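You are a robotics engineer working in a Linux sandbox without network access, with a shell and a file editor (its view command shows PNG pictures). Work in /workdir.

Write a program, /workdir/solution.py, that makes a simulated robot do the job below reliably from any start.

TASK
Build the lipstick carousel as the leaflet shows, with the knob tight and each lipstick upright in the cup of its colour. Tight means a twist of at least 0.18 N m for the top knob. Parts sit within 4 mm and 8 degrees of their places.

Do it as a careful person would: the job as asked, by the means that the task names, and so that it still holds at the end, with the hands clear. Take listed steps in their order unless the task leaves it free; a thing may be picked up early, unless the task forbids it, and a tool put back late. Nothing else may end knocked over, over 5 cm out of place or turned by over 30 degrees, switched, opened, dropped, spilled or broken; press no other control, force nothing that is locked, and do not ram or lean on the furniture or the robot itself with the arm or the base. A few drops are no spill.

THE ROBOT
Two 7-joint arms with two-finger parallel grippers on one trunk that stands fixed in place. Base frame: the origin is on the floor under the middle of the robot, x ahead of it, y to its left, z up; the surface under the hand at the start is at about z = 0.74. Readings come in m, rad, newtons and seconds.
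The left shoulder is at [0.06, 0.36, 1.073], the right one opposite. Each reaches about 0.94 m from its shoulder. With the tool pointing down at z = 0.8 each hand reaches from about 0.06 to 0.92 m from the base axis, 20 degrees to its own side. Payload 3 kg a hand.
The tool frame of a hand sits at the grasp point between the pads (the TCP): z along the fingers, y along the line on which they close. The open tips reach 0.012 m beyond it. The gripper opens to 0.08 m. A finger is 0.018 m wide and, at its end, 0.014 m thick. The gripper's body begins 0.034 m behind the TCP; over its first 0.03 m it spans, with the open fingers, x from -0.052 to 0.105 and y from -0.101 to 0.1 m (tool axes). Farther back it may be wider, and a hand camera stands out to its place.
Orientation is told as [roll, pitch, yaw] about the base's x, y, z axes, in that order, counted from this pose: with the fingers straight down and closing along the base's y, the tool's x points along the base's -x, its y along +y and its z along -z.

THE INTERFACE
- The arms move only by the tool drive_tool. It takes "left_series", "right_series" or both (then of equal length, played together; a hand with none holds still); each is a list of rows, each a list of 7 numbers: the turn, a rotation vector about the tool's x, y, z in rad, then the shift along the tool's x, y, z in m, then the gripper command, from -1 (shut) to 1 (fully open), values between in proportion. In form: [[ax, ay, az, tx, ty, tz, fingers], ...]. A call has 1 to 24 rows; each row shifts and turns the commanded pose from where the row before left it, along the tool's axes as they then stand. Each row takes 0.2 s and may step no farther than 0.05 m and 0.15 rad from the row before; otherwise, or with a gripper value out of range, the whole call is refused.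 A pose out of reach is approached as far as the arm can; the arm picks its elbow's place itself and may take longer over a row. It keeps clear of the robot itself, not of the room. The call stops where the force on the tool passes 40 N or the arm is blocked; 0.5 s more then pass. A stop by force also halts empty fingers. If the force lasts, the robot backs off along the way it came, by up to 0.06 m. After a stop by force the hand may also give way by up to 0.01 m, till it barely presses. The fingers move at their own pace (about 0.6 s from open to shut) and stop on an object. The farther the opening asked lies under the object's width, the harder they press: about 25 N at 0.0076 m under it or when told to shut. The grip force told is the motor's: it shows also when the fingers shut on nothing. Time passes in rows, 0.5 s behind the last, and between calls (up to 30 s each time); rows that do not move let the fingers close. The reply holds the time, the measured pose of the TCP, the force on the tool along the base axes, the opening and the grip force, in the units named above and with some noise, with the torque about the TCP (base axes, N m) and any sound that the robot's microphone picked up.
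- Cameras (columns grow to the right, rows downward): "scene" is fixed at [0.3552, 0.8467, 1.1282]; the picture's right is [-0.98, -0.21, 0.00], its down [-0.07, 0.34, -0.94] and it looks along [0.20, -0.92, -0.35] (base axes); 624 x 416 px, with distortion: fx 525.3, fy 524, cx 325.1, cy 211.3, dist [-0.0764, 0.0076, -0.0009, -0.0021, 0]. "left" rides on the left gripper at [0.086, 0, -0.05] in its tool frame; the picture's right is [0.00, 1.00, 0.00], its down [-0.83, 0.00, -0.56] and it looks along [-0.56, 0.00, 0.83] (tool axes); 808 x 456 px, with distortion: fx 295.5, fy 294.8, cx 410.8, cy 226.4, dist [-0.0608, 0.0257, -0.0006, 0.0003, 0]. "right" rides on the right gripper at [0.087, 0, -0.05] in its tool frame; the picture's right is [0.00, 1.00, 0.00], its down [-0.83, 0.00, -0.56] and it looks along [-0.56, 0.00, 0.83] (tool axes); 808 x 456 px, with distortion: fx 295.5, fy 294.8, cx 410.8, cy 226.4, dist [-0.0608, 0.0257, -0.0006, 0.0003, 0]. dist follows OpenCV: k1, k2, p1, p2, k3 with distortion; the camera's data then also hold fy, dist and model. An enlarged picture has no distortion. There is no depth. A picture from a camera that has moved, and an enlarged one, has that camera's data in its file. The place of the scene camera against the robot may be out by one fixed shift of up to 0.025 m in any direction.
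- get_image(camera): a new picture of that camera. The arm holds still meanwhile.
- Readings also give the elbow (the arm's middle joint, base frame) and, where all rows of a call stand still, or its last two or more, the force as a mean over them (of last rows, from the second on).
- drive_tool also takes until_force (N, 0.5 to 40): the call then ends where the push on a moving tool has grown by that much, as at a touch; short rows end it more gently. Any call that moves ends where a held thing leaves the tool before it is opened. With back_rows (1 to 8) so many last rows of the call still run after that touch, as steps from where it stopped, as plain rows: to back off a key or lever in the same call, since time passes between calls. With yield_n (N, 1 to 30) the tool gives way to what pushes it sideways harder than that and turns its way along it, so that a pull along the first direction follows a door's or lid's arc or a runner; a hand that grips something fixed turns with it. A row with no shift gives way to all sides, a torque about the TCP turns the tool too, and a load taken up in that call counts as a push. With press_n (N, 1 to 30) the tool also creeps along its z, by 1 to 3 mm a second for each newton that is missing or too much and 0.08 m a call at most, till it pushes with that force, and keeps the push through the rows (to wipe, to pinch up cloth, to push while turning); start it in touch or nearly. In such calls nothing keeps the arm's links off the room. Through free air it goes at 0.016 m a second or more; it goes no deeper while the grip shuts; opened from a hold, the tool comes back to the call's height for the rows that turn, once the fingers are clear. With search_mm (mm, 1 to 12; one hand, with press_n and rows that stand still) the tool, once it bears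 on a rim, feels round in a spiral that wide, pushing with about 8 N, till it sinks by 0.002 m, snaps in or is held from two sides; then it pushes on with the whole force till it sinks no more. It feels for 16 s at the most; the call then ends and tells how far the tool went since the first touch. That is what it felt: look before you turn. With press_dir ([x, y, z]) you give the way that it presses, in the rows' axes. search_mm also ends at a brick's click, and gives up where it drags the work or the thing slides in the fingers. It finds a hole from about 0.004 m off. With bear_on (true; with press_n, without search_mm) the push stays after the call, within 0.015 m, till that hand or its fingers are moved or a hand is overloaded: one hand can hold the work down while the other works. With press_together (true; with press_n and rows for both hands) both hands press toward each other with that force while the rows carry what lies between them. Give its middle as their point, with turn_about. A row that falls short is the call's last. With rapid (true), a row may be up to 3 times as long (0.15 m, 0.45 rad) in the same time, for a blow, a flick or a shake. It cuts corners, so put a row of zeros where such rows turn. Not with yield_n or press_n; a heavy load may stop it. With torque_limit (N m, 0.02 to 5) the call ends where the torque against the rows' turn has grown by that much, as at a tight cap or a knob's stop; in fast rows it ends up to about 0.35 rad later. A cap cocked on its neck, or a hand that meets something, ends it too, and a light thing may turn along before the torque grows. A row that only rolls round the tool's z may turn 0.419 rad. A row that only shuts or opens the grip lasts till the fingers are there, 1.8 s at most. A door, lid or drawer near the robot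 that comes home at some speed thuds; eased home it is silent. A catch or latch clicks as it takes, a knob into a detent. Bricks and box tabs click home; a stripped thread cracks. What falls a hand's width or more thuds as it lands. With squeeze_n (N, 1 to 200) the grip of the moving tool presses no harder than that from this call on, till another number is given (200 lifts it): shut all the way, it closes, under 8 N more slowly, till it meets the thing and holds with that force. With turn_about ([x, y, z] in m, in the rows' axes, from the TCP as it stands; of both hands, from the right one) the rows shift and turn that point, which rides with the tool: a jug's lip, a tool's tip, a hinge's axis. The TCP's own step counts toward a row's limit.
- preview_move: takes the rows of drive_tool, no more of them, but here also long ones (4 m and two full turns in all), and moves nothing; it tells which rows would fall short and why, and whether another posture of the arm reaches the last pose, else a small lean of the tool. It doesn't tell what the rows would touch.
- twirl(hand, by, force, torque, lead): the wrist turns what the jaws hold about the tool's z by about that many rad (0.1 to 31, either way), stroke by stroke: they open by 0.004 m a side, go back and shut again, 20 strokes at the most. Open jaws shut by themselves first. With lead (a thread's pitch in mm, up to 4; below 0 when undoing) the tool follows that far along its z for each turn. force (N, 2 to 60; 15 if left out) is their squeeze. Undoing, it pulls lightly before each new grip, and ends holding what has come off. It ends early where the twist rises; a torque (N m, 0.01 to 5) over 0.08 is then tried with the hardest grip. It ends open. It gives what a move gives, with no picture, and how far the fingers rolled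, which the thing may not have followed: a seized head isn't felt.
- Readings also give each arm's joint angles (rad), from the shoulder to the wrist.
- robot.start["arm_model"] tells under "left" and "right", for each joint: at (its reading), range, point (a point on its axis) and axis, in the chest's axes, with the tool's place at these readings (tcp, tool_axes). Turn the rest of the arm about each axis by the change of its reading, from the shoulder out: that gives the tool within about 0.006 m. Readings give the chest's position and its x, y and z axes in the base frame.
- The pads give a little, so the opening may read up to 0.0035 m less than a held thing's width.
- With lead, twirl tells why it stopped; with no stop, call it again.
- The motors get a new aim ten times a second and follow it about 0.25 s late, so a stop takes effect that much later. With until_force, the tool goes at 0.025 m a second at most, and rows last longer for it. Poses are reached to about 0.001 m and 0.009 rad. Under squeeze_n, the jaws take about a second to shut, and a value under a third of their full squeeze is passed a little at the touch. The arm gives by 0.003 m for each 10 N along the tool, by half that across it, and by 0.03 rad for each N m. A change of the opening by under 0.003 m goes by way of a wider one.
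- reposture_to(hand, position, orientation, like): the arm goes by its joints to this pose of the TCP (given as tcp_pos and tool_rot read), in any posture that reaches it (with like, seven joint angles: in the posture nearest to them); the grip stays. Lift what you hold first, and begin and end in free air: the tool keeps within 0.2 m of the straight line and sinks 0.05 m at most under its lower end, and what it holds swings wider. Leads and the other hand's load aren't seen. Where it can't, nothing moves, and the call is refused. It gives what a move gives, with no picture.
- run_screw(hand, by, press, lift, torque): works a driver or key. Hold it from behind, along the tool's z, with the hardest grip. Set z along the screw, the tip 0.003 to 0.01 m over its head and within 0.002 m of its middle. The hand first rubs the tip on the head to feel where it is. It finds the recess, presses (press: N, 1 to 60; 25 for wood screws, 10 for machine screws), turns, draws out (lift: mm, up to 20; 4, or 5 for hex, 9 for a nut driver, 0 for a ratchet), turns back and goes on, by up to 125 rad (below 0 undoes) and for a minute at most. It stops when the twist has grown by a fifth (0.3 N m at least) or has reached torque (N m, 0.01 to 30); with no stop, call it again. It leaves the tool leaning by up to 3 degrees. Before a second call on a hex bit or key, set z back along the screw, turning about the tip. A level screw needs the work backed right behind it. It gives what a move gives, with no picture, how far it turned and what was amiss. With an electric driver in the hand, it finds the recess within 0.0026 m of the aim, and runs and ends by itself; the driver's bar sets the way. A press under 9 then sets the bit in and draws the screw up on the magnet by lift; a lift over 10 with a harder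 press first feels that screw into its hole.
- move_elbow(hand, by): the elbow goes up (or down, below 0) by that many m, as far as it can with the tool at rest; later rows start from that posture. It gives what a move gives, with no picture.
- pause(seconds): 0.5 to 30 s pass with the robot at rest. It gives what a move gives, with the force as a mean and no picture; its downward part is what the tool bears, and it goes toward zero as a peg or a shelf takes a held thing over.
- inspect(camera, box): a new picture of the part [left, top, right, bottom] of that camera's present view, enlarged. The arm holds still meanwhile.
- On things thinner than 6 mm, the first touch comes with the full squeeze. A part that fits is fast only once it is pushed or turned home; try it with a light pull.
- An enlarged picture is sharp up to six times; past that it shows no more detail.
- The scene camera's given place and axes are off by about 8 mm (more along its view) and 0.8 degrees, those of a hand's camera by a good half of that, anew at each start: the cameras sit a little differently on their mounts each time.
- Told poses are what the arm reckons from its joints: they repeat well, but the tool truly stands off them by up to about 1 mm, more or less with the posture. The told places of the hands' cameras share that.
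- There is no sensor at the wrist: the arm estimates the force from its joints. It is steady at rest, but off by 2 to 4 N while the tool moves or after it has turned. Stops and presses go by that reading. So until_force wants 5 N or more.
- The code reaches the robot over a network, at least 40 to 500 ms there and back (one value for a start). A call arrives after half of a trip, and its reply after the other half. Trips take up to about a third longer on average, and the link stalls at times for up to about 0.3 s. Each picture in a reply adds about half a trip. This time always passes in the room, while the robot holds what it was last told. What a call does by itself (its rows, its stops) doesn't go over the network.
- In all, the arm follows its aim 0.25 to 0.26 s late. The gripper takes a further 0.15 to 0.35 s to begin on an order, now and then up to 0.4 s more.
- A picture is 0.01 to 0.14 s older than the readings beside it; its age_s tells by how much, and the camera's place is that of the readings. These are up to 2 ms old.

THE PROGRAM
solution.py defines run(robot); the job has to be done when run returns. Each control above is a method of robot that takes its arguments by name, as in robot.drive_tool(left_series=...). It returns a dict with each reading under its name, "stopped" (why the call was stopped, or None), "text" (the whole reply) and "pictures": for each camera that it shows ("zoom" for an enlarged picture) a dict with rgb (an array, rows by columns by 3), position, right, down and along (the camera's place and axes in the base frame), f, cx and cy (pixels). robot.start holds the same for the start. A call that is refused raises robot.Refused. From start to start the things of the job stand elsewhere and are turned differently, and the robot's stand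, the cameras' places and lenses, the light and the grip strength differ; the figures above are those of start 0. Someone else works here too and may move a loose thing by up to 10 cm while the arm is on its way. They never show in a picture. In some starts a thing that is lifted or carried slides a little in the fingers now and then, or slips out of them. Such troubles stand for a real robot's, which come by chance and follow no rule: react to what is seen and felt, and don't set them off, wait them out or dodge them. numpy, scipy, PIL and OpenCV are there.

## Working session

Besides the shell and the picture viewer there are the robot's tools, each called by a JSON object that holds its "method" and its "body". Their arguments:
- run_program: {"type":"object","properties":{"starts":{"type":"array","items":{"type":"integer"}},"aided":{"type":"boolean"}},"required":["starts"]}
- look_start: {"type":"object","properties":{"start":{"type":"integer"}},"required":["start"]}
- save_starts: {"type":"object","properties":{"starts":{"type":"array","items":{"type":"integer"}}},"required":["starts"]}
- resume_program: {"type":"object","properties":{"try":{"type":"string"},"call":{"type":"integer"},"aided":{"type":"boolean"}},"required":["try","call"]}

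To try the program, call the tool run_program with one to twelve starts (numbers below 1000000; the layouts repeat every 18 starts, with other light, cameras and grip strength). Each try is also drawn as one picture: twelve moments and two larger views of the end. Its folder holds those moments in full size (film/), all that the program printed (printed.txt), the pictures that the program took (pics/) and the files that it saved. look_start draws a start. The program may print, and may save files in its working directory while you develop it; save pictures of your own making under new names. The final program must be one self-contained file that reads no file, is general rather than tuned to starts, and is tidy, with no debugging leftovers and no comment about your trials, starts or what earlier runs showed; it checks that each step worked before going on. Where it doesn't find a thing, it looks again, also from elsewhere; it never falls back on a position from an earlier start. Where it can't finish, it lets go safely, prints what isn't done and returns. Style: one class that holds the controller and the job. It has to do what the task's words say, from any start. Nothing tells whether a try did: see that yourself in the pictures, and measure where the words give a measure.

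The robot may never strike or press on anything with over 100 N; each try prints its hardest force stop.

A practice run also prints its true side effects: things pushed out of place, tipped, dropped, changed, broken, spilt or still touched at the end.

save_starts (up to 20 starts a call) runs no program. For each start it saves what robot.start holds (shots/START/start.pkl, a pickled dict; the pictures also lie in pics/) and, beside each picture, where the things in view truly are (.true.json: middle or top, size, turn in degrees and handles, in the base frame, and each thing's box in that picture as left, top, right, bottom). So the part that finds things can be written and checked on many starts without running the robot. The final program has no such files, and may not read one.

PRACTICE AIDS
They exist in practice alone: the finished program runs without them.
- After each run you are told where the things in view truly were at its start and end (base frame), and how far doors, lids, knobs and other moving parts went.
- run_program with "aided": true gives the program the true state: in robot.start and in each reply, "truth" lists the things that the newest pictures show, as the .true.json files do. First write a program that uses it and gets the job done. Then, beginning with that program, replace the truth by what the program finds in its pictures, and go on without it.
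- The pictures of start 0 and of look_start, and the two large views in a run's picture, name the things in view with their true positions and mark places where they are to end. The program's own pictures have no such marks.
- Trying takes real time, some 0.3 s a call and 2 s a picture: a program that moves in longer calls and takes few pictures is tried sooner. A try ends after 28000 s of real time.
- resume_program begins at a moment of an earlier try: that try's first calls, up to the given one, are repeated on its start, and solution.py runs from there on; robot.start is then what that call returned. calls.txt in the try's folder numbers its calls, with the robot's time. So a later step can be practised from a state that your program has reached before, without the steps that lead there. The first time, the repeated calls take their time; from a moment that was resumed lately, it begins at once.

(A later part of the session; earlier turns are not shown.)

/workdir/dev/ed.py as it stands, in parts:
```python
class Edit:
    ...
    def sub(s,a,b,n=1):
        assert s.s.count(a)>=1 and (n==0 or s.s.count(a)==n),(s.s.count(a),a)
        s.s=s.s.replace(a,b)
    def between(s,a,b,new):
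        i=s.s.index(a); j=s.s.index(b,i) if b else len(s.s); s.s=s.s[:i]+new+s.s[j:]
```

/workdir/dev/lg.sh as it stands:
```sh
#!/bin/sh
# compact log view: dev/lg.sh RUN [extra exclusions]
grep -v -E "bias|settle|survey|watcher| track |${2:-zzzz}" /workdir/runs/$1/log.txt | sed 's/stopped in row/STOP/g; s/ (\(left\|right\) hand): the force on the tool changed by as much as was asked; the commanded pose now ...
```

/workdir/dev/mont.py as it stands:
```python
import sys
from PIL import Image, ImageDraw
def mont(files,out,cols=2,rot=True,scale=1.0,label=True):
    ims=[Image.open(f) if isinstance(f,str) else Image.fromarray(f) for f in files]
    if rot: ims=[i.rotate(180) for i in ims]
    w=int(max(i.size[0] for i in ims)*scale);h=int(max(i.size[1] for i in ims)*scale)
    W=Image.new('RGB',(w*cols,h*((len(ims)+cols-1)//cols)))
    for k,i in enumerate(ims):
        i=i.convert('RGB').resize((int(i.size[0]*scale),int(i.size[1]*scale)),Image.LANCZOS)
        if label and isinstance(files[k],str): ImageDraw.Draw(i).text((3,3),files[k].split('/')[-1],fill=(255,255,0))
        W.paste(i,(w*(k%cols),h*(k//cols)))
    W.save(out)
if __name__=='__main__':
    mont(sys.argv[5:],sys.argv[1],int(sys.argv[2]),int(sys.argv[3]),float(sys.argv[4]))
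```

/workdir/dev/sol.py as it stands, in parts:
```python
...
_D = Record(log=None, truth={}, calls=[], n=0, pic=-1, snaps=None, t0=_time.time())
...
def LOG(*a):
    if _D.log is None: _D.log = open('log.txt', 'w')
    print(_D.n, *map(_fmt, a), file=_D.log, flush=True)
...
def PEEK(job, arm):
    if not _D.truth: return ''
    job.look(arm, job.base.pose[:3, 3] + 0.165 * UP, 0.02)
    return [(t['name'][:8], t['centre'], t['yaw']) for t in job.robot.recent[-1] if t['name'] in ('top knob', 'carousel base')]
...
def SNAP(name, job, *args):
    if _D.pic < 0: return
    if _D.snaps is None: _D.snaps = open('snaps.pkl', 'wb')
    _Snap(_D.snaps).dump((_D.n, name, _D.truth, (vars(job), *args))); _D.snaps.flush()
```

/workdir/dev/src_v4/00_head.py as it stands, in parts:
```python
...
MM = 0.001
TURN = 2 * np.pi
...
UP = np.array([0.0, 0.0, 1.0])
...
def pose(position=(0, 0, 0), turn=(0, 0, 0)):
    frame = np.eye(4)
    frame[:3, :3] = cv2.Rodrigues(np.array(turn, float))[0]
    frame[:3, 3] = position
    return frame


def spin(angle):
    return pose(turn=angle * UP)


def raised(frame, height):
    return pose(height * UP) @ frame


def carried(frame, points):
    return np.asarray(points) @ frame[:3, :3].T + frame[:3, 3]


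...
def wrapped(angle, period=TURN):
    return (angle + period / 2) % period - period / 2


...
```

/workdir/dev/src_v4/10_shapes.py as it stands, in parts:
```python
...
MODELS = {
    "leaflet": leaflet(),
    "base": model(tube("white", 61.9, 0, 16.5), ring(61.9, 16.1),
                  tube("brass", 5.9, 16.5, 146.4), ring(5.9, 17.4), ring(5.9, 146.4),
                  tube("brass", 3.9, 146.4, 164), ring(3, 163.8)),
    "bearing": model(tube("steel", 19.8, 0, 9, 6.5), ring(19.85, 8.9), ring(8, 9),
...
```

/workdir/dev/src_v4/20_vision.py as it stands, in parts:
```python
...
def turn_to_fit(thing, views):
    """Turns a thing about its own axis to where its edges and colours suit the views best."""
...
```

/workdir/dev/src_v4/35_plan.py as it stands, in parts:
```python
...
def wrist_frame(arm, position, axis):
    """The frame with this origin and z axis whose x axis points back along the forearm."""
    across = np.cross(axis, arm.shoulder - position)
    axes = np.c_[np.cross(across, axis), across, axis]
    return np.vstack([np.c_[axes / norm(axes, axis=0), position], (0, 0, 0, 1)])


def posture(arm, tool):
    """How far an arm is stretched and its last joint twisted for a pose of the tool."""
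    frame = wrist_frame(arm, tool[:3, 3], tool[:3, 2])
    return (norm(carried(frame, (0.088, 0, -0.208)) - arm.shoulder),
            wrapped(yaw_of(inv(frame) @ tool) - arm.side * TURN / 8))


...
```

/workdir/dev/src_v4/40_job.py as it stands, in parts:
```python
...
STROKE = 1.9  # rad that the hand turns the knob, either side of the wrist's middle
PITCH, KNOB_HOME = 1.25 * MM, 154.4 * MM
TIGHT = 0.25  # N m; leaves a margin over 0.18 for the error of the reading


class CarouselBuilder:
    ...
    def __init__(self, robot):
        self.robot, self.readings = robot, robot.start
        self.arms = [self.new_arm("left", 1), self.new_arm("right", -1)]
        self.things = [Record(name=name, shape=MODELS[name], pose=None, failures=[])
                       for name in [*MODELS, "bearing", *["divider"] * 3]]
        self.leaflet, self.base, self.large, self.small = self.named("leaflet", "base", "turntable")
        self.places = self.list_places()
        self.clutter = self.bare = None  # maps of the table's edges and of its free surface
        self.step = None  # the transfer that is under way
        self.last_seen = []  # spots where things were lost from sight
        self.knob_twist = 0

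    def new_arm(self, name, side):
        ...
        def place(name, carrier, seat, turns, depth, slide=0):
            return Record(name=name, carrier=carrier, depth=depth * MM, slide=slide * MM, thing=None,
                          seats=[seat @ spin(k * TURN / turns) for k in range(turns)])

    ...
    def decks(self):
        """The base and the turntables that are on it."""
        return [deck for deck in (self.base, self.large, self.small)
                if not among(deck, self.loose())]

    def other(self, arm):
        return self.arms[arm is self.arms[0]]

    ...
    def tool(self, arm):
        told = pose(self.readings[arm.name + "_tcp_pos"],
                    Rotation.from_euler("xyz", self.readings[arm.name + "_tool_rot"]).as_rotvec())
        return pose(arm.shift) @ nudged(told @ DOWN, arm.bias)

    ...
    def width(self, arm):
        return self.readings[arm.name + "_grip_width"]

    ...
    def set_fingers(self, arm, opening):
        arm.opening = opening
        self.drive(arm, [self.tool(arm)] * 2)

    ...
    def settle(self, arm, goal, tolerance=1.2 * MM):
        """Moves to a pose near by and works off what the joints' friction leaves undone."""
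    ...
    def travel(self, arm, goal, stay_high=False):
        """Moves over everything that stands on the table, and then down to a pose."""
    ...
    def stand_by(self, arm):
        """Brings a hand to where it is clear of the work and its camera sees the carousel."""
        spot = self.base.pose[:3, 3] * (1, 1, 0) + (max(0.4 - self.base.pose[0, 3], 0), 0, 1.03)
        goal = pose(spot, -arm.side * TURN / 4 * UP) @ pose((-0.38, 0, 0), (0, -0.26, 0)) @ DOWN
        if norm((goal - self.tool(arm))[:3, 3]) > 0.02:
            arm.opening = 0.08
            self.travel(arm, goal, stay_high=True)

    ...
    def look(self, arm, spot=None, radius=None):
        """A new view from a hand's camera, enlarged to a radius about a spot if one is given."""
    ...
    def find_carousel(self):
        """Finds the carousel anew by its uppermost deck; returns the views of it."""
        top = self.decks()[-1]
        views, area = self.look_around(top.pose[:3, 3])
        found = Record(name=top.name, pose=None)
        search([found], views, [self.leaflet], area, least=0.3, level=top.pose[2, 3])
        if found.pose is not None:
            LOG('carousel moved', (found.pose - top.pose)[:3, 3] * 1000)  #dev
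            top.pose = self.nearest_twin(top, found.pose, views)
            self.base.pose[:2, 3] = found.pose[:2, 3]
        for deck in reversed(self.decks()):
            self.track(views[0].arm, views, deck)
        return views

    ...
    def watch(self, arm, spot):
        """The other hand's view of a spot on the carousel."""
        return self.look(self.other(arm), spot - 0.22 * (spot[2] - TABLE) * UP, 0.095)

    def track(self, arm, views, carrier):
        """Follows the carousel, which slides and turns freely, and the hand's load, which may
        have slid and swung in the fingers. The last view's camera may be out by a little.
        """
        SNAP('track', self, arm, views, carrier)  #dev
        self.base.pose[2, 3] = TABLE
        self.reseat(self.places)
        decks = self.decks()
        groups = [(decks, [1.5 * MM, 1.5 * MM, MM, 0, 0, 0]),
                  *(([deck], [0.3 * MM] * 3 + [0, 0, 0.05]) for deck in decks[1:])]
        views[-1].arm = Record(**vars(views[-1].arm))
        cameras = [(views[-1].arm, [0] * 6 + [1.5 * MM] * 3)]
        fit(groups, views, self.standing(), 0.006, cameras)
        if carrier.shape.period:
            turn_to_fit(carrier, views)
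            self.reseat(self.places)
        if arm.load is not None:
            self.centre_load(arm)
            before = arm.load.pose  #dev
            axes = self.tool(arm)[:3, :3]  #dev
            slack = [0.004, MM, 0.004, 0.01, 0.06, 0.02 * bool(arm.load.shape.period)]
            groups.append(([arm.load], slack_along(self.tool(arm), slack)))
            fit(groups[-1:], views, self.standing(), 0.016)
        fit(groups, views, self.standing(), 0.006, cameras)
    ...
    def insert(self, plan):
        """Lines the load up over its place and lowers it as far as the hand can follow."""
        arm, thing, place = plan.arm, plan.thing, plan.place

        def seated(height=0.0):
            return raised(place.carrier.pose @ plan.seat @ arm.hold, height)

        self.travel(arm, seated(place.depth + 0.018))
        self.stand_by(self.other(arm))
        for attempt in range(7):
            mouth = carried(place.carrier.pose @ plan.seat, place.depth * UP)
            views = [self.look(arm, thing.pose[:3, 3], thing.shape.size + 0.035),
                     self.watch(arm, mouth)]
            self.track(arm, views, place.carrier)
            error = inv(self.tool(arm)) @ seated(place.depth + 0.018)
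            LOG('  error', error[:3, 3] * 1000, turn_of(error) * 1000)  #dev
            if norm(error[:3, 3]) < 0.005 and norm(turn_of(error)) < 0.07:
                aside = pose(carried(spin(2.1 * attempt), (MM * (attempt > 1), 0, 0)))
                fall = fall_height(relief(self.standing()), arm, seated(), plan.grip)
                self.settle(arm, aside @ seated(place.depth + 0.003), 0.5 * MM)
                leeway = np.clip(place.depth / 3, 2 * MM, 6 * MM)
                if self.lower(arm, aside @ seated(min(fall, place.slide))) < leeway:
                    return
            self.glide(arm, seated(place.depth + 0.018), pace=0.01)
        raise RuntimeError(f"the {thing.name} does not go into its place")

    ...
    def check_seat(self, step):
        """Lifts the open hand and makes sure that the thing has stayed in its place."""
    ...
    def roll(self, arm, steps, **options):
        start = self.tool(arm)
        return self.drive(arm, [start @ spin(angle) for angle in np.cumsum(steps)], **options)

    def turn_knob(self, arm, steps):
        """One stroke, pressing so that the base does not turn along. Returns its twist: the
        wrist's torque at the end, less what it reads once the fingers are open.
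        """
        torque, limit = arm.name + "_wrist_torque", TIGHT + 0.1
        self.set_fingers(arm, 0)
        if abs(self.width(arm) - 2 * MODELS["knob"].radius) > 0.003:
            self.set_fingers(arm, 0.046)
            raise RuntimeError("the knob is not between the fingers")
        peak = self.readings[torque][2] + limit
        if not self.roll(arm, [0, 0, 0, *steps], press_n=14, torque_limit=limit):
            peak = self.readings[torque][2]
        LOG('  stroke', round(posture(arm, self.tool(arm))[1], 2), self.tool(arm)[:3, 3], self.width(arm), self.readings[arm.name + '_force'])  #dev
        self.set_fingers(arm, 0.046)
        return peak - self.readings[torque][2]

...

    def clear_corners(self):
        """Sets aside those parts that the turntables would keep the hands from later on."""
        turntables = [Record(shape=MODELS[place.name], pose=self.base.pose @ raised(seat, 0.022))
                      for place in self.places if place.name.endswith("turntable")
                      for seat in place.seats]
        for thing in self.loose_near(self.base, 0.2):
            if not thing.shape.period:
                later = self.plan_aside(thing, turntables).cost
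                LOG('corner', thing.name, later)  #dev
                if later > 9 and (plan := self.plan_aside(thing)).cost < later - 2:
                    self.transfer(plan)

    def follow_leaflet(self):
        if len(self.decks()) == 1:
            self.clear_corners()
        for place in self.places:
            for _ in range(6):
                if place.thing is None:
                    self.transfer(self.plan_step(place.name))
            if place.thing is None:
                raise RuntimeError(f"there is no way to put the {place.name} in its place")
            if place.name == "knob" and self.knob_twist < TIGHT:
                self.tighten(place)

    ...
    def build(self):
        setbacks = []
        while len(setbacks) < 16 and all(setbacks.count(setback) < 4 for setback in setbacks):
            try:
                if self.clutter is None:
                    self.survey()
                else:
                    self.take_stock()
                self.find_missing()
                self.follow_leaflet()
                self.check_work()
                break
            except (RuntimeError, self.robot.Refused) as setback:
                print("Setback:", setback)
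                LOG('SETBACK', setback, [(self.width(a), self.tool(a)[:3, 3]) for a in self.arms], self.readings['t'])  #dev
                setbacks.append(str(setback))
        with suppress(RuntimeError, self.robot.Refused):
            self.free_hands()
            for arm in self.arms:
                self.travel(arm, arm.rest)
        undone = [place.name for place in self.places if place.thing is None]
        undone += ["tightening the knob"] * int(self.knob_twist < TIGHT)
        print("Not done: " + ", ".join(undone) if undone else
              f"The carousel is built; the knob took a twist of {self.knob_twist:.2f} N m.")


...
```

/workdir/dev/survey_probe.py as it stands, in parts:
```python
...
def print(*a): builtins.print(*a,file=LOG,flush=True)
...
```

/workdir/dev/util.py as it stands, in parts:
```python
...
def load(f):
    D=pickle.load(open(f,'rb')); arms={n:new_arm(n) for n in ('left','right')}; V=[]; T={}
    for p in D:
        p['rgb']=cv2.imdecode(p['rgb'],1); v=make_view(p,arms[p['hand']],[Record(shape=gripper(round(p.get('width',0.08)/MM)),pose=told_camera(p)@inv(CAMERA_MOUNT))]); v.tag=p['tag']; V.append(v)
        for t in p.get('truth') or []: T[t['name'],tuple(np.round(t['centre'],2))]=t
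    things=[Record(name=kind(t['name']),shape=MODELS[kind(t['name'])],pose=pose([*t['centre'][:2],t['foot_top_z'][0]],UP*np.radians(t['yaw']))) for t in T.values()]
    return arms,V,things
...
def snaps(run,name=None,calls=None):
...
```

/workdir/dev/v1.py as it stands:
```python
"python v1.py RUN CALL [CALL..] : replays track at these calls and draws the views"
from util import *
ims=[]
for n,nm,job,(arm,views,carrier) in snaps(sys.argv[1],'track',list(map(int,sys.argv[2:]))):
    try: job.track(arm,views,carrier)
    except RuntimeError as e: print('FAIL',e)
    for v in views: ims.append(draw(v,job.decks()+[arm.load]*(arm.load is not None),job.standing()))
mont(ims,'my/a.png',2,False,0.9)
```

```bash
cd /workdir && cat dev/util.py | head -80; cat dev/t5.py; cat dev/devtools.py
```

```text
import os
os.environ['OMP_NUM_THREADS']=os.environ['OPENBLAS_NUM_THREADS']='1'
import sys,glob,pickle,time,json
sys.path.insert(0,'/workdir/dev'); os.chdir('/workdir')
from sol import *
import sol
from mont import mont
cv2.setNumThreads(1)
np.set_printoptions(suppress=True,precision=3,linewidth=220)
FILES=sorted(glob.glob('runs/01[012]*/D.pkl'),key=lambda f:int(f.split('start')[1].split('/')[0])%18)
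def num(f): return int(f.split('start')[1].split('/')[0])
def new_arm(n): return Record(name=n,side=1 if n=='left' else -1,shoulder=np.array([.06,.36 if n=='left' else -.36,1.073]),shift=np.zeros(3),mount_error=np.eye(4),table_tone=np.zeros(3))
def kind(n):
    n=n.replace('new ','')
    return {'carousel base':'base','black collar':'washer','top knob':'knob','thrust bearing':'bearing','large pink turntable':'large turntable','spacer sleeve':'sleeve','small cream turntable':'small turntable'}.get(n,n)
def load(f):
    D=pickle.load(open(f,'rb')); arms={n:new_arm(n) for n in ('left','right')}; V=[]; T={}
    for p in D:
        p['rgb']=cv2.imdecode(p['rgb'],1); v=make_view(p,arms[p['hand']],[Record(shape=gripper(round(p.get('width',0.08)/MM)),pose=told_camera(p)@inv(CAMERA_MOUNT))]); v.tag=p['tag']; V.append(v)
        for t in p.get('truth') or []: T[t['name'],tuple(np.round(t['centre'],2))]=t
    things=[Record(name=kind(t['name']),shape=MODELS[kind(t['name'])],pose=pose([*t['centre'][:2],t['foot_top_z'][0]],UP*np.radians(t['yaw']))) for t in T.values()]
    return arms,V,things
def draw(view,things,others=None,scale=1,crop=None,gain=1.3):
    im=cv2.resize(np.clip(view.rgb*gain,0,255).astype(np.uint8),None,fx=scale,fy=scale,interpolation=cv2.INTER_CUBIC)
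    for t in things:
        X,n=outline(t,view,things if others is None else others)
        for u in (project(view,X)[0]+.5)*scale-.5:
            x,y=np.round(u).astype(int); im[y,x]=(0,255,255)
            if view.lens[0,0]*scale>700: im[y:y+2,x:x+2]=(0,255,255)
    if crop is not None:
        u=((project(view,crop[0])[0]+.5)*scale-.5); im=cv2.getRectSubPix(im,(crop[1],crop[1]),(float(round(u[0]))+.5,float(round(u[1]))+.5))
    return im
def dims(pairs,name):
    "pairs: (thing, view, others); prints corrections of each ring and wall"
    rows=[]; keys={}
    def col(k): return keys.setdefault(k,len(keys))
    for t,v,O in pairs:
        if name not in t.name: continue
        s=edge_offsets(t,v,O,0.001)
        if s is None: continue
        L=carried(inv(t.pose),s.points)*1000; W=s.ways@t.pose[:3,:3]; E=t.shape.edges[:,:3]*1000; C=s.ways@camera_of(v)[:3,:2]
        for X,w,c2,o,n,wt in zip(L,W,C,s.offset*1000,s.noise*1000,s.weight):
            r={col(('t',id(t),k)):w[k] for k in range(3)}; r[col(('t',id(t),3))]=(X[0]*w[1]-X[1]*w[0])/50
            r.update({col(('v',id(t),id(v),k)):c2[k] for k in range(2)})
            d=norm(E-X,axis=1); edge=d.min()<1e-3; T=t.shape.edges[d.argmin(),3:]; c=np.zeros(2); tag=''
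            if t.name=='small turntable':
                for sh in SHADES:
                    q=cup_place(sh)[:2]
                    if norm(X[:2]-q)<15 and (not edge or abs((X[:2]-q)@T[:2])<1e-3): c=q; tag='cup'; r[col(('pitch',0,0,'r'))]=w[:2]@q/norm(q)
            rad=X[:2]-c; R=round(float(norm(rad)),2)
            if t.name=='divider':
                r[col(('y',round(abs(X[1]),2),0,'r'))]=w[1]*np.sign(X[1])
                if abs(T[2])>.5: r[col(('x',round(abs(X[0]),2),0,'r'))]=w[0]*np.sign(X[0])
            elif edge and abs(rad@T[:2])>1e-2:
                k=np.argmin(abs(X[:2])); key=('rib',round(abs(X[k]),2),round(X[2],2)); r[col(key+('r',))]=w[k]*np.sign(X[k]); r[col(key+('z',))]=w[2]
            elif edge:
                key=(tag+'ring',R,round(X[2],2)); r[col(key+('r',))]=w[:2]@rad/R; r[col(key+('z',))]=w[2]
            elif t.name=='knob' and X[2]>t.shape.tubes[0,5]*1000:
                z0=t.shape.tubes[0,5]*1000; q=X-[0,0,z0]; key=('dome',round(norm(q),1),z0); r[col(key+('r',))]=w@q/norm(q); r[col(key+('z',))]=w[2]
            else: r[col((tag+'wall',R,0,'r'))]=w[:2]@rad/R
            rows.append((r,o,n,wt))
    if not rows: return
    import scipy.sparse as sp
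    A=sp.csr_matrix(([x for r in rows for x in r[0].values()],([i for i,r in enumerate(rows) for _ in r[0]],[k for r in rows for k in r[0]])))
    o,n,wt=np.array([r[1:] for r in rows]).T; x=np.zeros(len(keys))
    pr=np.diag([1/{'t':3,'v':.3}.get(k[0],.7)**2 for k in keys])
    for tol in (1,.5,.3,0,0):
        w=.2*wt/n**2/(1+((o-A@x)/np.maximum(1.5*n,tol))**2); H=(A.T@sp.diags(w)@A).toarray()+pr; x=np.linalg.solve(H,A.T@(w*o))
    out=[]
    for k,i in sorted((k,i) for k,i in keys.items() if k[-1]=='r'):
        m=A[:,i].nonzero()[0]; j=keys.get(k[:3]+('z',)); res=(o-A@x)[m]
        out.append(f"{k[0]}({k[1]:g}>{k[1]+x[i]:.2f}"+(f",{k[2]:g}>{k[2]+x[j]:.2f}" if j else '')+f") w{wt[m].mean():.1f} e{np.average(abs(res),weights=w[m]+1e-9):.2f}")
    print(name,len(rows),'; '.join(out))
class _Un(pickle.Unpickler):
    def find_class(s,m,n): return getattr(sol,n) if n=='CarouselBuilder' else super().find_class(m,n)
    def persistent_load(s,k): return MODELS[k[1]] if k[0]=='model' else gripper(k[1]) if k[0]=='gripper' else None
def snaps(run,name=None,calls=None):
    "yields (call, name, job, args) with the views' pictures restored"
    pics=[p for p in sorted(glob.glob(f'runs/{run}/pics/*.png'),key=lambda p:int(p.split('/')[-1].split('_')[0])) if '/000_' not in p]
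    f=open(f'runs/{run}/snaps.pkl','rb')
"replays the track snapshots that have a load; prints large errors"
from util import *
import io
def one(run):
    out=[]
    try:
      for n,nm,job,(arm,views,carrier) in snaps(run,'track'):
        if arm.load is None: continue
        sol._D.log=io.StringIO()
        try: job.track(arm,views,carrier)
        except RuntimeError as e: out.append(f'{run} {n} FAIL {e}')
        l=[x for x in sol._D.log.getvalue().split('\n') if ' load ' in x or 'in hand' in x]
        old=[x for x in open(f'runs/{run}/log.txt') if x.startswith(f'{n}   load ')]
        p=lambda s,k: np.array(s.split('[')[k].split(']')[0].split(),float)
        if norm(p(l[1],1)-p(old[0],1))>0.0007: out.append(f'{run} {l[1][:130]}\n          was {old[0][:130].strip()}')
    except Exception as e: out.append(f'{run} {e!r}')
    print(run,'\n'.join(out),flush=True)
from multiprocessing import Pool
Pool(2).map(one,sys.argv[1:],1)


import pickle as _pickle, time as _time
np.set_printoptions(suppress=True, precision=1, linewidth=250, legacy='1.25')
_D = Record(log=None, truth={}, calls=[], n=0, pic=-1, snaps=None, t0=_time.time())
def DEBUG(*a): pass
def _fmt(a):
    if isinstance(a, (float, np.floating)): return f'{a:.4g}'
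    if isinstance(a, np.ndarray) and a.size and abs(a).max() < 1.3 and a.size == 3 and a[2] > 0.7 and a[0] > 0.2: return '[' + ' '.join(f'{x:.4f}' for x in a) + ']'
    if isinstance(a, (list, tuple)): return '(' + ' '.join(map(_fmt, a)) + ')'
    return str(a)
def LOG(*a):
    if _D.log is None: _D.log = open('log.txt', 'w')
    print(_D.n, *map(_fmt, a), file=_D.log, flush=True)
def _kind(n):
    n = n.replace('new ', '')
    return {'carousel base': 'base', 'black collar': 'washer', 'top knob': 'knob', 'thrust bearing': 'bearing', 'large pink turntable': 'large turntable', 'spacer sleeve': 'sleeve', 'small cream turntable': 'small turntable'}.get(n, n)
def SHOW(tag, thing, views, job):
    if thing.pose is None: return LOG(tag, thing.name, 'MISSING')
    out = ' '.join('%.2f/%.2f/%.2f' % (m.edge, m.colour, m.shown) for m in [match(thing, v, job.standing()) for v in ([[v] for v in views] if len(views) < 5 else [views])])
    mid = carried(thing.pose, thing.shape.middle)
    c = [t for t in _D.truth if _kind(t['name']) == thing.name]
    if c:
        t = min(c, key=lambda t: norm(mid - t['centre']))
        out += f" err {(mid - t['centre']) * 1000} tilt {t.get('tilt')}" + (f" yaw {np.degrees(wrapped(yaw_of(thing.pose) - np.radians(t['yaw']), thing.shape.period)):.1f}" if thing.shape.period else '')
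    LOG(tag, thing.name, thing.pose[:3, 3], f'{np.degrees(yaw_of(thing.pose)):.1f}' if thing.shape.period else '', f'lean {np.degrees(lean_of(thing.pose)):.0f}' if lean_of(thing.pose) > 0.03 else '', out)
class RECORD:
    def __init__(s, robot):
        s.robot, s.start, s.Refused = robot, robot.start, robot.Refused
        s.recent = []
    def __getattr__(s, name):
        def call(**args):
            r = getattr(s.robot, name)(**args); _D.n += 1
            if _D.n > 1100 or _time.time() - _D.t0 > 4200: raise SystemExit('watchdog')
            if r.get('pictures'):
                _D.pic += 1
                s.recent = (s.recent if _D.n < 32 else s.recent[-1:]) + [r.get('truth') or []]
                _D.truth = list({(t['name'], tuple(np.round(t['centre'], 1)) if 'divider' not in t['name'] else tuple(t['centre'])): t for l in s.recent for t in l}.values())
            extra = [l for l in r['text'].split('\n') if l and not l.startswith(('every row', 'stops so far', 'left_', 'right_', 'chest', 't:', 'left joints', 'right joints'))]
            if extra and not r.get('pictures'): LOG('    TEXT', name, r.get('t'), ' | '.join(extra)[:400])
            return r
        return call
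def PEEK(job, arm):
    if not _D.truth: return ''
    job.look(arm, job.base.pose[:3, 3] + 0.165 * UP, 0.02)
    return [(t['name'][:8], t['centre'], t['yaw']) for t in job.robot.recent[-1] if t['name'] in ('top knob', 'carousel base')]
def TAG(view, picture):
    view.source = _D.pic, {k: v for k, v in picture.items() if k != 'rgb'}
    return view
class _Snap(_pickle.Pickler):
    def persistent_id(s, o):
        if isinstance(o, RECORD): return ('robot',)
        if isinstance(o, np.ndarray) and o.size > 50000: return ('big',)
        if isinstance(o, Record) and hasattr(o, 'cloud'):
            for n, m in MODELS.items():
                if m is o: return ('model', n)
            return ('gripper', round(2000 * (abs(o.boxes[0, 1]) - o.boxes[0, 4])))
def SNAP(name, job, *args):
    if _D.pic < 0: return
    if _D.snaps is None: _D.snaps = open('snaps.pkl', 'wb')
    _Snap(_D.snaps).dump((_D.n, name, _D.truth, (vars(job), *args))); _D.snaps.flush()
```

```bash
cd /workdir && diff -r src dev/src_v4 && echo "src unchanged since v4"; cmp solution.py dev/sol.py && echo same; sed -n 80,120p dev/util.py; ls runs | tail -3
```

```text
src unchanged since v4
same
    f=open(f'runs/{run}/snaps.pkl','rb')
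    while f.peek(1):
        n,nm,truth,args=_Un(f).load()
        if name not in(None,nm) or calls and n not in calls: continue
        for a in args:
            for v in a if isinstance(a,list) else []:
                if hasattr(v,'source'):
                    w=make_view({**v.source[1],'rgb':cv2.imread(pics[v.source[0]])[...,::-1]},v.arm,v.screens); vars(v).update(vars(w)); v.file=pics[v.source[0]]
        job=CarouselBuilder.__new__(CarouselBuilder); vars(job).update(args[0])
        sol._D.truth=truth; sol._D.n=n; sol._D.log=sys.stdout
        yield n,nm,job,args[1:]
024_start69
024_start70
024_start71
```

```bash
cd /workdir/dev && cat > t6.py <<'E'
"replays tracks whose carrier is the base, with the top deck as carrier instead"
from util import *
import io
def one(run):
    out=[]
    for n,nm,job,(arm,views,carrier) in snaps(run,'track'):
        top=job.decks()[-1]
        if carrier is top: continue
        sol._D.log=io.StringIO(); res=''
        try: job.track(arm,views,top)
        except RuntimeError as e: res=f'FAIL {e}'
        new=[x for x in sol._D.log.getvalue().split('\n') if ' track '+top.name in x][0]
        old=[x for x in open(f'runs/{run}/log.txt') if x.startswith(f'{n}   track '+top.name)][-1]
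        y=lambda s: float(s.split(']')[1].split()[0])
        d=np.degrees(wrapped(np.radians(y(new)-y(old)),top.shape.period))
        if abs(d)>1.5 or res: out.append(f'\n  {res} load={arm.load and arm.load.name} {new[:170]}\n       was {old[:170].strip()}')
    print(run,*out,flush=True)
from multiprocessing import Pool
Pool(2).map(one,sys.argv[1:],1)
E
time timeout 550 python t6.py $(cd ../runs; ls -d 024_*)
```

```text
024_start54
024_start56 
   load=None 410   track small turntable [0.4697 0.1106 0.8432] -168.8  0.79/0.90/0.53 0.82/0.89/0.61 err [ 0.736 -1.405  0.162] tilt 0 yaw 0.2
       was 410   track small turntable [0.4696 0.1104 0.8429] -135.1  -0.05/0.37/0.51 0.15/0.30/0.61 err [ 0.6 -1.6 -0.1] tilt 0 yaw 33.9 
   load=None 440   track small turntable [0.4717 0.1114 0.8432] 174.0  0.80/0.89/0.50 0.81/0.87/0.60 err [ 0.701 -1.557  0.19 ] tilt 0 yaw -0.0
       was 440   track small turntable [0.4729 0.1125 0.8415] -177.1  0.25/0.55/0.51 0.25/0.59/0.61 err [ 1.9 -0.5 -1.5] tilt 0 yaw 8.9 
   load=None 469   track small turntable [0.4717 0.1116 0.8430] 160.5  0.81/0.88/0.53 0.81/0.90/0.60 err [ 0.73  -1.372  0.023] tilt 0 yaw -0.5
       was 469   track small turntable [0.4718 0.1116 0.8428] 171.4  0.17/0.52/0.52 0.22/0.50/0.61 err [ 0.8 -1.4 -0.2] tilt 0 yaw 10.4 
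   load=None 499   track small turntable [0.4714 0.1129 0.8432] 133.9  0.79/0.92/0.54 0.83/0.92/0.61 err [ 0.405 -2.127  0.211] tilt 0 yaw -0.1
       was 499   track small turntable [0.4715 0.1130 0.8430] 160.8  -0.02/0.39/0.52 0.12/0.40/0.60 err [ 0.5 -2.  -0. ] tilt 0 yaw 26.8
024_start59
024_start62
024_start63 
   load=sleeve 173   track large turntable [0.5704 -0.0202 0.7662] 136.7  0.89/0.83/0.11 0.74/0.82/0.29 err [1.422 0.839 0.248] tilt 0 yaw -2.3
       was 173   track large turntable [0.5705 -0.0200 0.7663] 138.9  0.88/0.83/0.10 0.78/0.82/0.29 err [1.5 1.  0.3] tilt 0 yaw -0.1
024_start64 
   load=sleeve 162   track large turntable [0.6483 -0.0165 0.7665] 51.5  0.82/0.94/0.17 0.78/0.85/0.29 err [1.307 0.464 0.462] tilt 0 yaw 3.5
       was 162   track large turntable [0.6483 -0.0165 0.7665] 48.0  0.89/0.95/0.18 0.85/0.87/0.30 err [1.3 0.5 0.5] tilt 0 yaw -0.0
024_start65 
   load=sleeve 178   track large turntable [0.6040 0.0835 0.7669] 51.9  0.82/0.94/0.16 0.77/0.86/0.28 err [ 1.024 -1.536  0.874] tilt 0 yaw 2.9
       was 178   track large turntable [0.6039 0.0836 0.7670] 48.8  0.90/0.94/0.16 0.83/0.88/0.28 err [ 0.9 -1.4  1. ] tilt 0 yaw -0.2
024_start66
024_start69 
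   load=small turntable 278   track large turntable [0.2924 -0.0995 0.7667] 46.2  0.90/0.83/0.22 0.81/0.88/0.27 err [-0.617 -1.493  0.667] tilt 0 yaw 2.2
       was 278   track large turntable [0.2924 -0.0995 0.7668] 43.6  0.87/0.87/0.22 0.83/0.89/0.27 err [-0.6 -1.5  0.8] tilt 0 yaw -0.4
024_start70
024_start71
real	0m58.113s
user	1m51.520s
sys	0m1.152s
```

```bash
cd /workdir/dev && cat > e.py <<'E'
from ed import *
with Edit('src/40_job.py') as e:
    e.sub('''TIGHT = 0.25  # N m; leaves a margin over 0.18 for the error of the reading

''','''TIGHT = 0.18  # N m


def is_tight(twists):
    """Readings of the twist scatter, so those that only just suffice need more repeats."""
    return sum(twist >= TIGHT for twist in twists) >= (2 if max(twists) >= TIGHT + 0.07 else 4)

''')
    e.sub("        self.knob_twist = 0\n","        self.twists = [0]  # what the knob has taken, stroke by stroke\n")
    e.sub('''        for deck in reversed(self.decks()):
            self.track(views[0].arm, views, deck)
''','''        self.track(views[0].arm, views)
''')
    e.sub("def track(self, arm, views, carrier):","def track(self, arm, views):")
    e.sub("SNAP('track', self, arm, views, carrier)","SNAP('track', self, arm, views, None)")
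    e.sub('''        if carrier.shape.period:
            turn_to_fit(carrier, views)
''','''        if decks[1:]:
            turn_to_fit(decks[-1], views)
''')
    e.sub("self.track(arm, views, place.carrier)","self.track(arm, views)",2)
    e.between("    def turn_knob","    def clear_corners",'''    def turn_knob(self, arm, gentle):
        """One stroke, pressing so that the base does not turn along. Returns its twist: the
        wrist's torque at the end, less what it reads once the fingers are open. That reading
        is not to be trusted after a fast stroke, unless the torque has stopped it.
        """
        torque, limit = arm.name + "_wrist_torque", 0.35
        self.set_fingers(arm, 0)
        if abs(self.width(arm) - 2 * MODELS["knob"].radius) > 0.003:
            self.set_fingers(arm, KNOB_OPENING)
            raise RuntimeError("the knob is not between the fingers")
        start, steps = self.readings[torque][2], [0.06] * 15 if gentle else [0.3] * 12
        stopped = self.roll(arm, [0, 0, 0, *steps], press_n=14, torque_limit=limit) or ""
        end = self.readings[torque][2]
        LOG('  stroke', round(posture(arm, self.tool(arm))[1], 2), self.tool(arm)[:3, 3], self.width(arm), self.readings[arm.name + '_force'])  #dev
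        self.set_fingers(arm, KNOB_OPENING)
        if "torque" in stopped:
            return max(start + limit - self.readings[torque][2], TIGHT)
        return gentle * (end - self.readings[torque][2])

    def tighten(self, place):
        """Runs the knob down its thread, then goes on gently until it proves to be tight."""
        def grip(arm):
            axis = carried(self.base.pose, (KNOB_HOME + 0.018) * UP)
            return wrist_frame(arm, axis, -UP) @ spin(arm.side * TURN / 8 - STROKE)

        arm = min(self.arms, key=lambda arm: abs(posture(arm, grip(arm))[0] - 0.5))
        self.step = step = Record(arm=arm, thing=place.thing, place=place,
                                  seat=pose((place.thing.pose - self.base.pose)[2, 3] * UP))
        self.stand_by(self.other(arm))
        arm.opening = KNOB_OPENING
        for stroke in range(35):
            if stroke == 0 or self.twists[-1] >= TIGHT:  # a firm stroke may shift the base
                spot = place.thing.pose[:3, 3]
                self.travel(arm, raised(grip(arm), 0.045))
                self.track(arm, [self.look(arm, spot - 0.03 * UP, 0.08), self.watch(arm, spot)])
                self.settle(arm, raised(grip(arm), 0.03))
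            self.settle(arm, grip(arm))
            gap = step.seat[2, 3] - KNOB_HOME
            self.twists.append(self.turn_knob(arm, gentle=gap < 0.6 * PITCH))
            turned = posture(arm, self.tool(arm))[1] + STROKE
            step.seat = raised(step.seat, -min(turned / TURN * PITCH, gap))
            count = int(turned / 0.3) + 3
            self.roll(arm, [-turned / count] * count)
            LOG('  twist', self.twists[-1], self.readings['t'], self.tool(arm)[2, 3], PEEK(self, self.other(arm)) if self.twists[-1] > 0.15 else '')  #dev
            if is_tight(self.twists):
                self.check_seat(step)
                self.step, place.seats = None, [step.seat]
                return
        raise RuntimeError("the knob does not get tight")

''')
    e.sub('if place.name == "knob" and self.knob_twist < TIGHT:','if place.name == "knob" and not is_tight(self.twists):')
    e.sub('["tightening the knob"] * int(self.knob_twist < TIGHT)','["tightening the knob"] * (not is_tight(self.twists))')
    e.sub('{self.knob_twist:.2f}','{max(self.twists):.2f}')
    e.sub("PITCH, KNOB_HOME = 1.25 * MM, 154.4 * MM","PITCH, KNOB_HOME, KNOB_OPENING = 1.25 * MM, 154.4 * MM, 46 * MM")
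E
python e.py; sed -i 's/job.track(arm,views,carrier)/job.track(arm,views)/' v1.py t5.py; cd ..; grep -h -m2 "lower.*force" runs/024_start54/log.txt | cut -c1-300;  grep -h -m1 "torque grew" runs/024_start54/log.txt | cut -c1-400; grep -n -i "stopped" dev/fake.py | head; grep -n "knob_twist\|track" dev/fake.py
```

```text
38   lower [ 0.6 -0.3  3.1] stopped in row 11 (left hand): the force on the tool changed by as much as was asked; the commanded pose now lies on the row's line, as far along as the tool got (-0.9 1.5 -0.4)
343     TEXT drive_tool 681.2 stopped in row 10 (right hand): the torque grew by the amount asked; the commanded pose is now the measured one
12:        return {**s.r,'t':round(s.t,1),'text':'','pictures':{},'stopped':None,**k}
```

```bash
cd /workdir && for r in 56 59 63 66 69 71; do echo "=== $r"; sh dev/lg.sh 024_start$r corner | grep -B6 -A1 "SETBACK" | grep -v -E "stroke|twist" | grep -B6 -A1 -E "SETBACK the (fingers|bearing|washer|divider|orange)" | cut -c1-200; done
```

```text
=== 56
183 seat sleeve [0.4689 0.1092 0.8127] 0.69/0.55/0.53 0.54/0.63/0.55 err [ 1.9 -1.8 0.7] tilt 0
183 == bearing 416.6 left 4.2 0.0536 (0.4364 1.969) [ 0. 0. -170.] 
185 pick bearing [0.5578 0.2524 0.7395] 0.91/0.74/0.70 err [ 0.8 -1.6 -0. ] tilt 0
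187 pick bearing [0.5581 0.2524 0.7399] 0.91/0.74/0.70 0.65/0.47/0.68 err [ 1.1 -1.6 0.4] tilt 0
189 T 432.8 STOP 6 force
189 lower [1.3 0.2 3.3] STOP 6 force (-0.6 0 0.7)
189 SETBACK the fingers do not get down beside the bearing ((0.0536 [0.5594 0.2527 0.7568]) (0.0794 [0.4685 -0.2693 1.0317])) 432.8
194 elbow (-0.092 0.2151 1.323) (-0.431 -0.817 0.977 2.679 0.735 1.126 -0.501)
--
203 found bearing [0.5585 0.2523 0.7404] 0.56/0.88/0.71 0.65/0.82/0.71 0.81/0.89/0.71 err [ 1.5 -1.7 0.9] tilt 0
203 == bearing 461.4 left 6 0.0536 (0.4364 -1.522) [ 0. 0. 30.] 
205 pick bearing [0.5584 0.2531 0.7405] 0.86/0.86/0.69 err [ 1.4 -0.9 1. ] tilt 0
207 pick bearing [0.5587 0.2530 0.7402] 0.86/0.84/0.69 0.80/0.74/0.68 err [ 1.7 -1. 0.7] tilt 0
209 T 476.1 STOP 5 force
209 lower [0.3 0.2 7.3] STOP 5 force (0 -0.5 -0.1)
209 SETBACK the fingers do not get down beside the bearing ((0.0536 [0.5590 0.2531 0.7610]) (0.0794 [0.4685 -0.2693 1.0317])) 476.1
216 carousel moved [0. 0.2 0.1]
=== 59
223 seat washer [0.6607 0.0353 0.8867] 0.74/0.81/0.64 0.74/0.65/0.62
223 == knob 505.2 left 1.5 0.04 (0.6346 -1.167) [ 0. 0. 10.] 
225 pick knob [0.7573 0.2142 0.7396] 0.81/0.87/0.51
227 pick knob [0.7571 0.2142 0.7401] 0.81/0.86/0.51 0.78/0.86/0.66
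229 T 519.6 STOP 10 force
229 lower [-0.9 -0.2 6.6] STOP 10 force (0.5 -1.7 -0.4)
229 SETBACK the fingers do not get down beside the knob ((0.0403 [0.7562 0.2140 0.7607]) (0.08 [0.6621 -0.3440 1.0291])) 519.6
236 carousel moved [ 0.3 -0.5 -0.7]
=== 63
26 arms (([ 1.1 -1.4 -15.5] [ 1.2 -0. 0.6] [-0.3 -1.5 -0.3]) ([ 2.9 1.3 -0.4] [0.2 1.8 4.5] [ 0.4 1.3 -1.4]))
26 == bearing 42.5 right 7.8 0.0536 (0.7053 -2.644) [ 6. 0. -140.] 
30 pick bearing [0.7919 -0.0295 0.7398] 0.79/0.74/0.70 err [0.9 1.5 0.3] tilt 0
32 pick bearing [0.7920 -0.0292 0.7405] 0.80/0.73/0.70 -0.02/0.39/0.68 err [1. 1.8 1. ] tilt 0
32 SETBACK the bearing is not where it was ((0.0801 [0.5689 0.3586 1.0282]) (0.0541 [0.7923 -0.0296 0.7691])) 87.8
40 carousel moved [-0. 0.1 -0.2]
--
218 seat small turntable [0.5699 -0.0195 0.8430] -45.2 0.73/0.89/0.78 0.82/0.91/0.66 err [ 0.9 1.5 -0. ] tilt 0 yaw -0.2
218 == washer 456.4 left 10.5 0.0436 (0.7023 -2.7) [ 55. 0. 140.] 
222 pick washer [0.9185 0.2356 0.7404] 0.78/0.92/0.79
224 pick washer [0.9183 0.2355 0.7406] 0.79/0.91/0.79 0.72/0.79/0.62
226 lower [ 0.2 0.2 -0.4] None (-0.4 -1.5 0.9)
227 held [-14.6 0.3 9.5] 0 24.9 (-0.3 -1 2.2)
228 SETBACK the washer does not sit in the fingers ((0.01 [0.9186 0.2362 0.7580]) (0.0801 [0.5699 -0.3993 1.0302])) 480.7
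235 carousel moved [ 0.4 -0.5 0.3]
=== 66
67 pick divider [0.5293 -0.3295 0.7454] 90.0 0.87/0.50/0.96 err [-1.7 0.5 0.4] tilt 0 yaw -0.0
69 pick divider [0.5293 -0.3295 0.7454] 90.1 0.87/0.50/0.93 0.73/0.50/0.89 err [-1.6 0.5 0.4] tilt 0 yaw 0.1
71 lower [ 0.4 0.1 -0.3] None (-0.7 -0.1 0.1)
72 held [-19.9 0.6 35.3] 0.0035 35 (-0.3 0.1 0.1)
76 in hand [7.2 0.3 5.5] [ 1. 16.7 -2.8]
76 load divider [0.5362 -0.0194 0.8244] 44.5 0.64/0.50/0.35 0.10/0.86/0.57 err [-0.5 1. 11.4] tilt 26 yaw 0.5
76 SETBACK the divider is not seen in the fingers ((0.08 [0.5758 0.3972 1.0319]) (0.0032 [0.5273 -0.0281 0.8653])) 164.3
79 T 173 STOP 3 force
=== 69
113 lower [-0. -0.1 18.5] STOP 12 force (0.7 1.1 1.1)
116 in hand [-0.4 0.3 -0.1] [ 0.3 -0.3 -2. ]
116 load divider [0.2596 -0.0666 0.8300] 134.3 0.75/0.50/0.18 0.43/0.85/0.53 err [ 4.6 -5.6 0. ] tilt 1 yaw 0.3
116 error [ 0.3 0.6 -0.7] [-0.2 0.6 3.9]
118 T 237.8 STOP 13 force
118 lower [ 0.9 -0.1 18.5] STOP 13 force (0.6 -0.6 2.4)
119 SETBACK the divider does not go into its place ((0.0036 [0.2406 -0.0470 0.8661]) (0.08 [0.3997 -0.4795 1.0302])) 239.8
121 T 246.9 left hand out of reach, approached as far as the arm can: row 14 (row 14: the arm would meet the other arm; short by 0.011 m and 0.017 rad)
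--
456 seat red lipstick [0.3222 -0.0695 0.8479] 0.74/0.66/0.62 0.73/0.85/0.54 err [-0.7 -2.1 0.9] tilt 0
456 == orange lipstick 884.3 left 0.2 0.0325 (0.578 0.4251) [ 0. 0. -115.] 
459 pick orange lipstick [0.5243 -0.1134 0.7416] 0.86/0.91/0.84 err [ 0.3 -0.4 1.6] tilt 0
461 pick orange lipstick [0.5244 -0.1133 0.7413] 0.86/0.92/0.84 0.78/0.93/0.84 err [ 0.4 -0.3 1.3] tilt 0
463 lower [ 0.2 0. -0.5] None (-0.4 -1.7 0.6)
464 held [-0.5 -0.6 66.7] 0.018 31 (0.4 -1.9 1.1)
466 SETBACK the orange lipstick does not sit in the fingers ((0.01 [0.5245 -0.1131 0.8382]) (0.0795 [0.3984 -0.4796 1.0314])) 902.7
470 elbow (-0.2371 -0.2951 1.193) (-0.009 -1.358 0.853 2.667 0.831 1.669 0.511)
=== 71
159 == bearing 348.7 left 4.2 0.0536 (0.582 -1.571) [ 0. 0. 30.] 
162 pick bearing [0.6962 0.1895 0.7405] 0.88/0.83/0.69 err [-1.8 -1.5 1. ] tilt 0
164 pick bearing [0.6962 0.1895 0.7404] 0.88/0.83/0.69 0.80/0.75/0.68 err [-1.8 -1.5 0.9] tilt 0
166 lower [ 0.1 0.5 -0.1] None (-0.3 -0.7 -1.4)
167 held [ 0.3 -0.4 13.5] 0.04 25.1 (-0.5 -0.7 -0.9)
168 T 372 STOP 6 (left hand): the held thing left the tool; the commanded pose is now the measured one
169 SETBACK the bearing does not sit in the fingers ((0.0099 [0.6961 0.1894 0.7843]) (0.0796 [0.6622 -0.3578 1.0305])) 373.6
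176 carousel moved [ 0.2 -0.4 -0.5]
```

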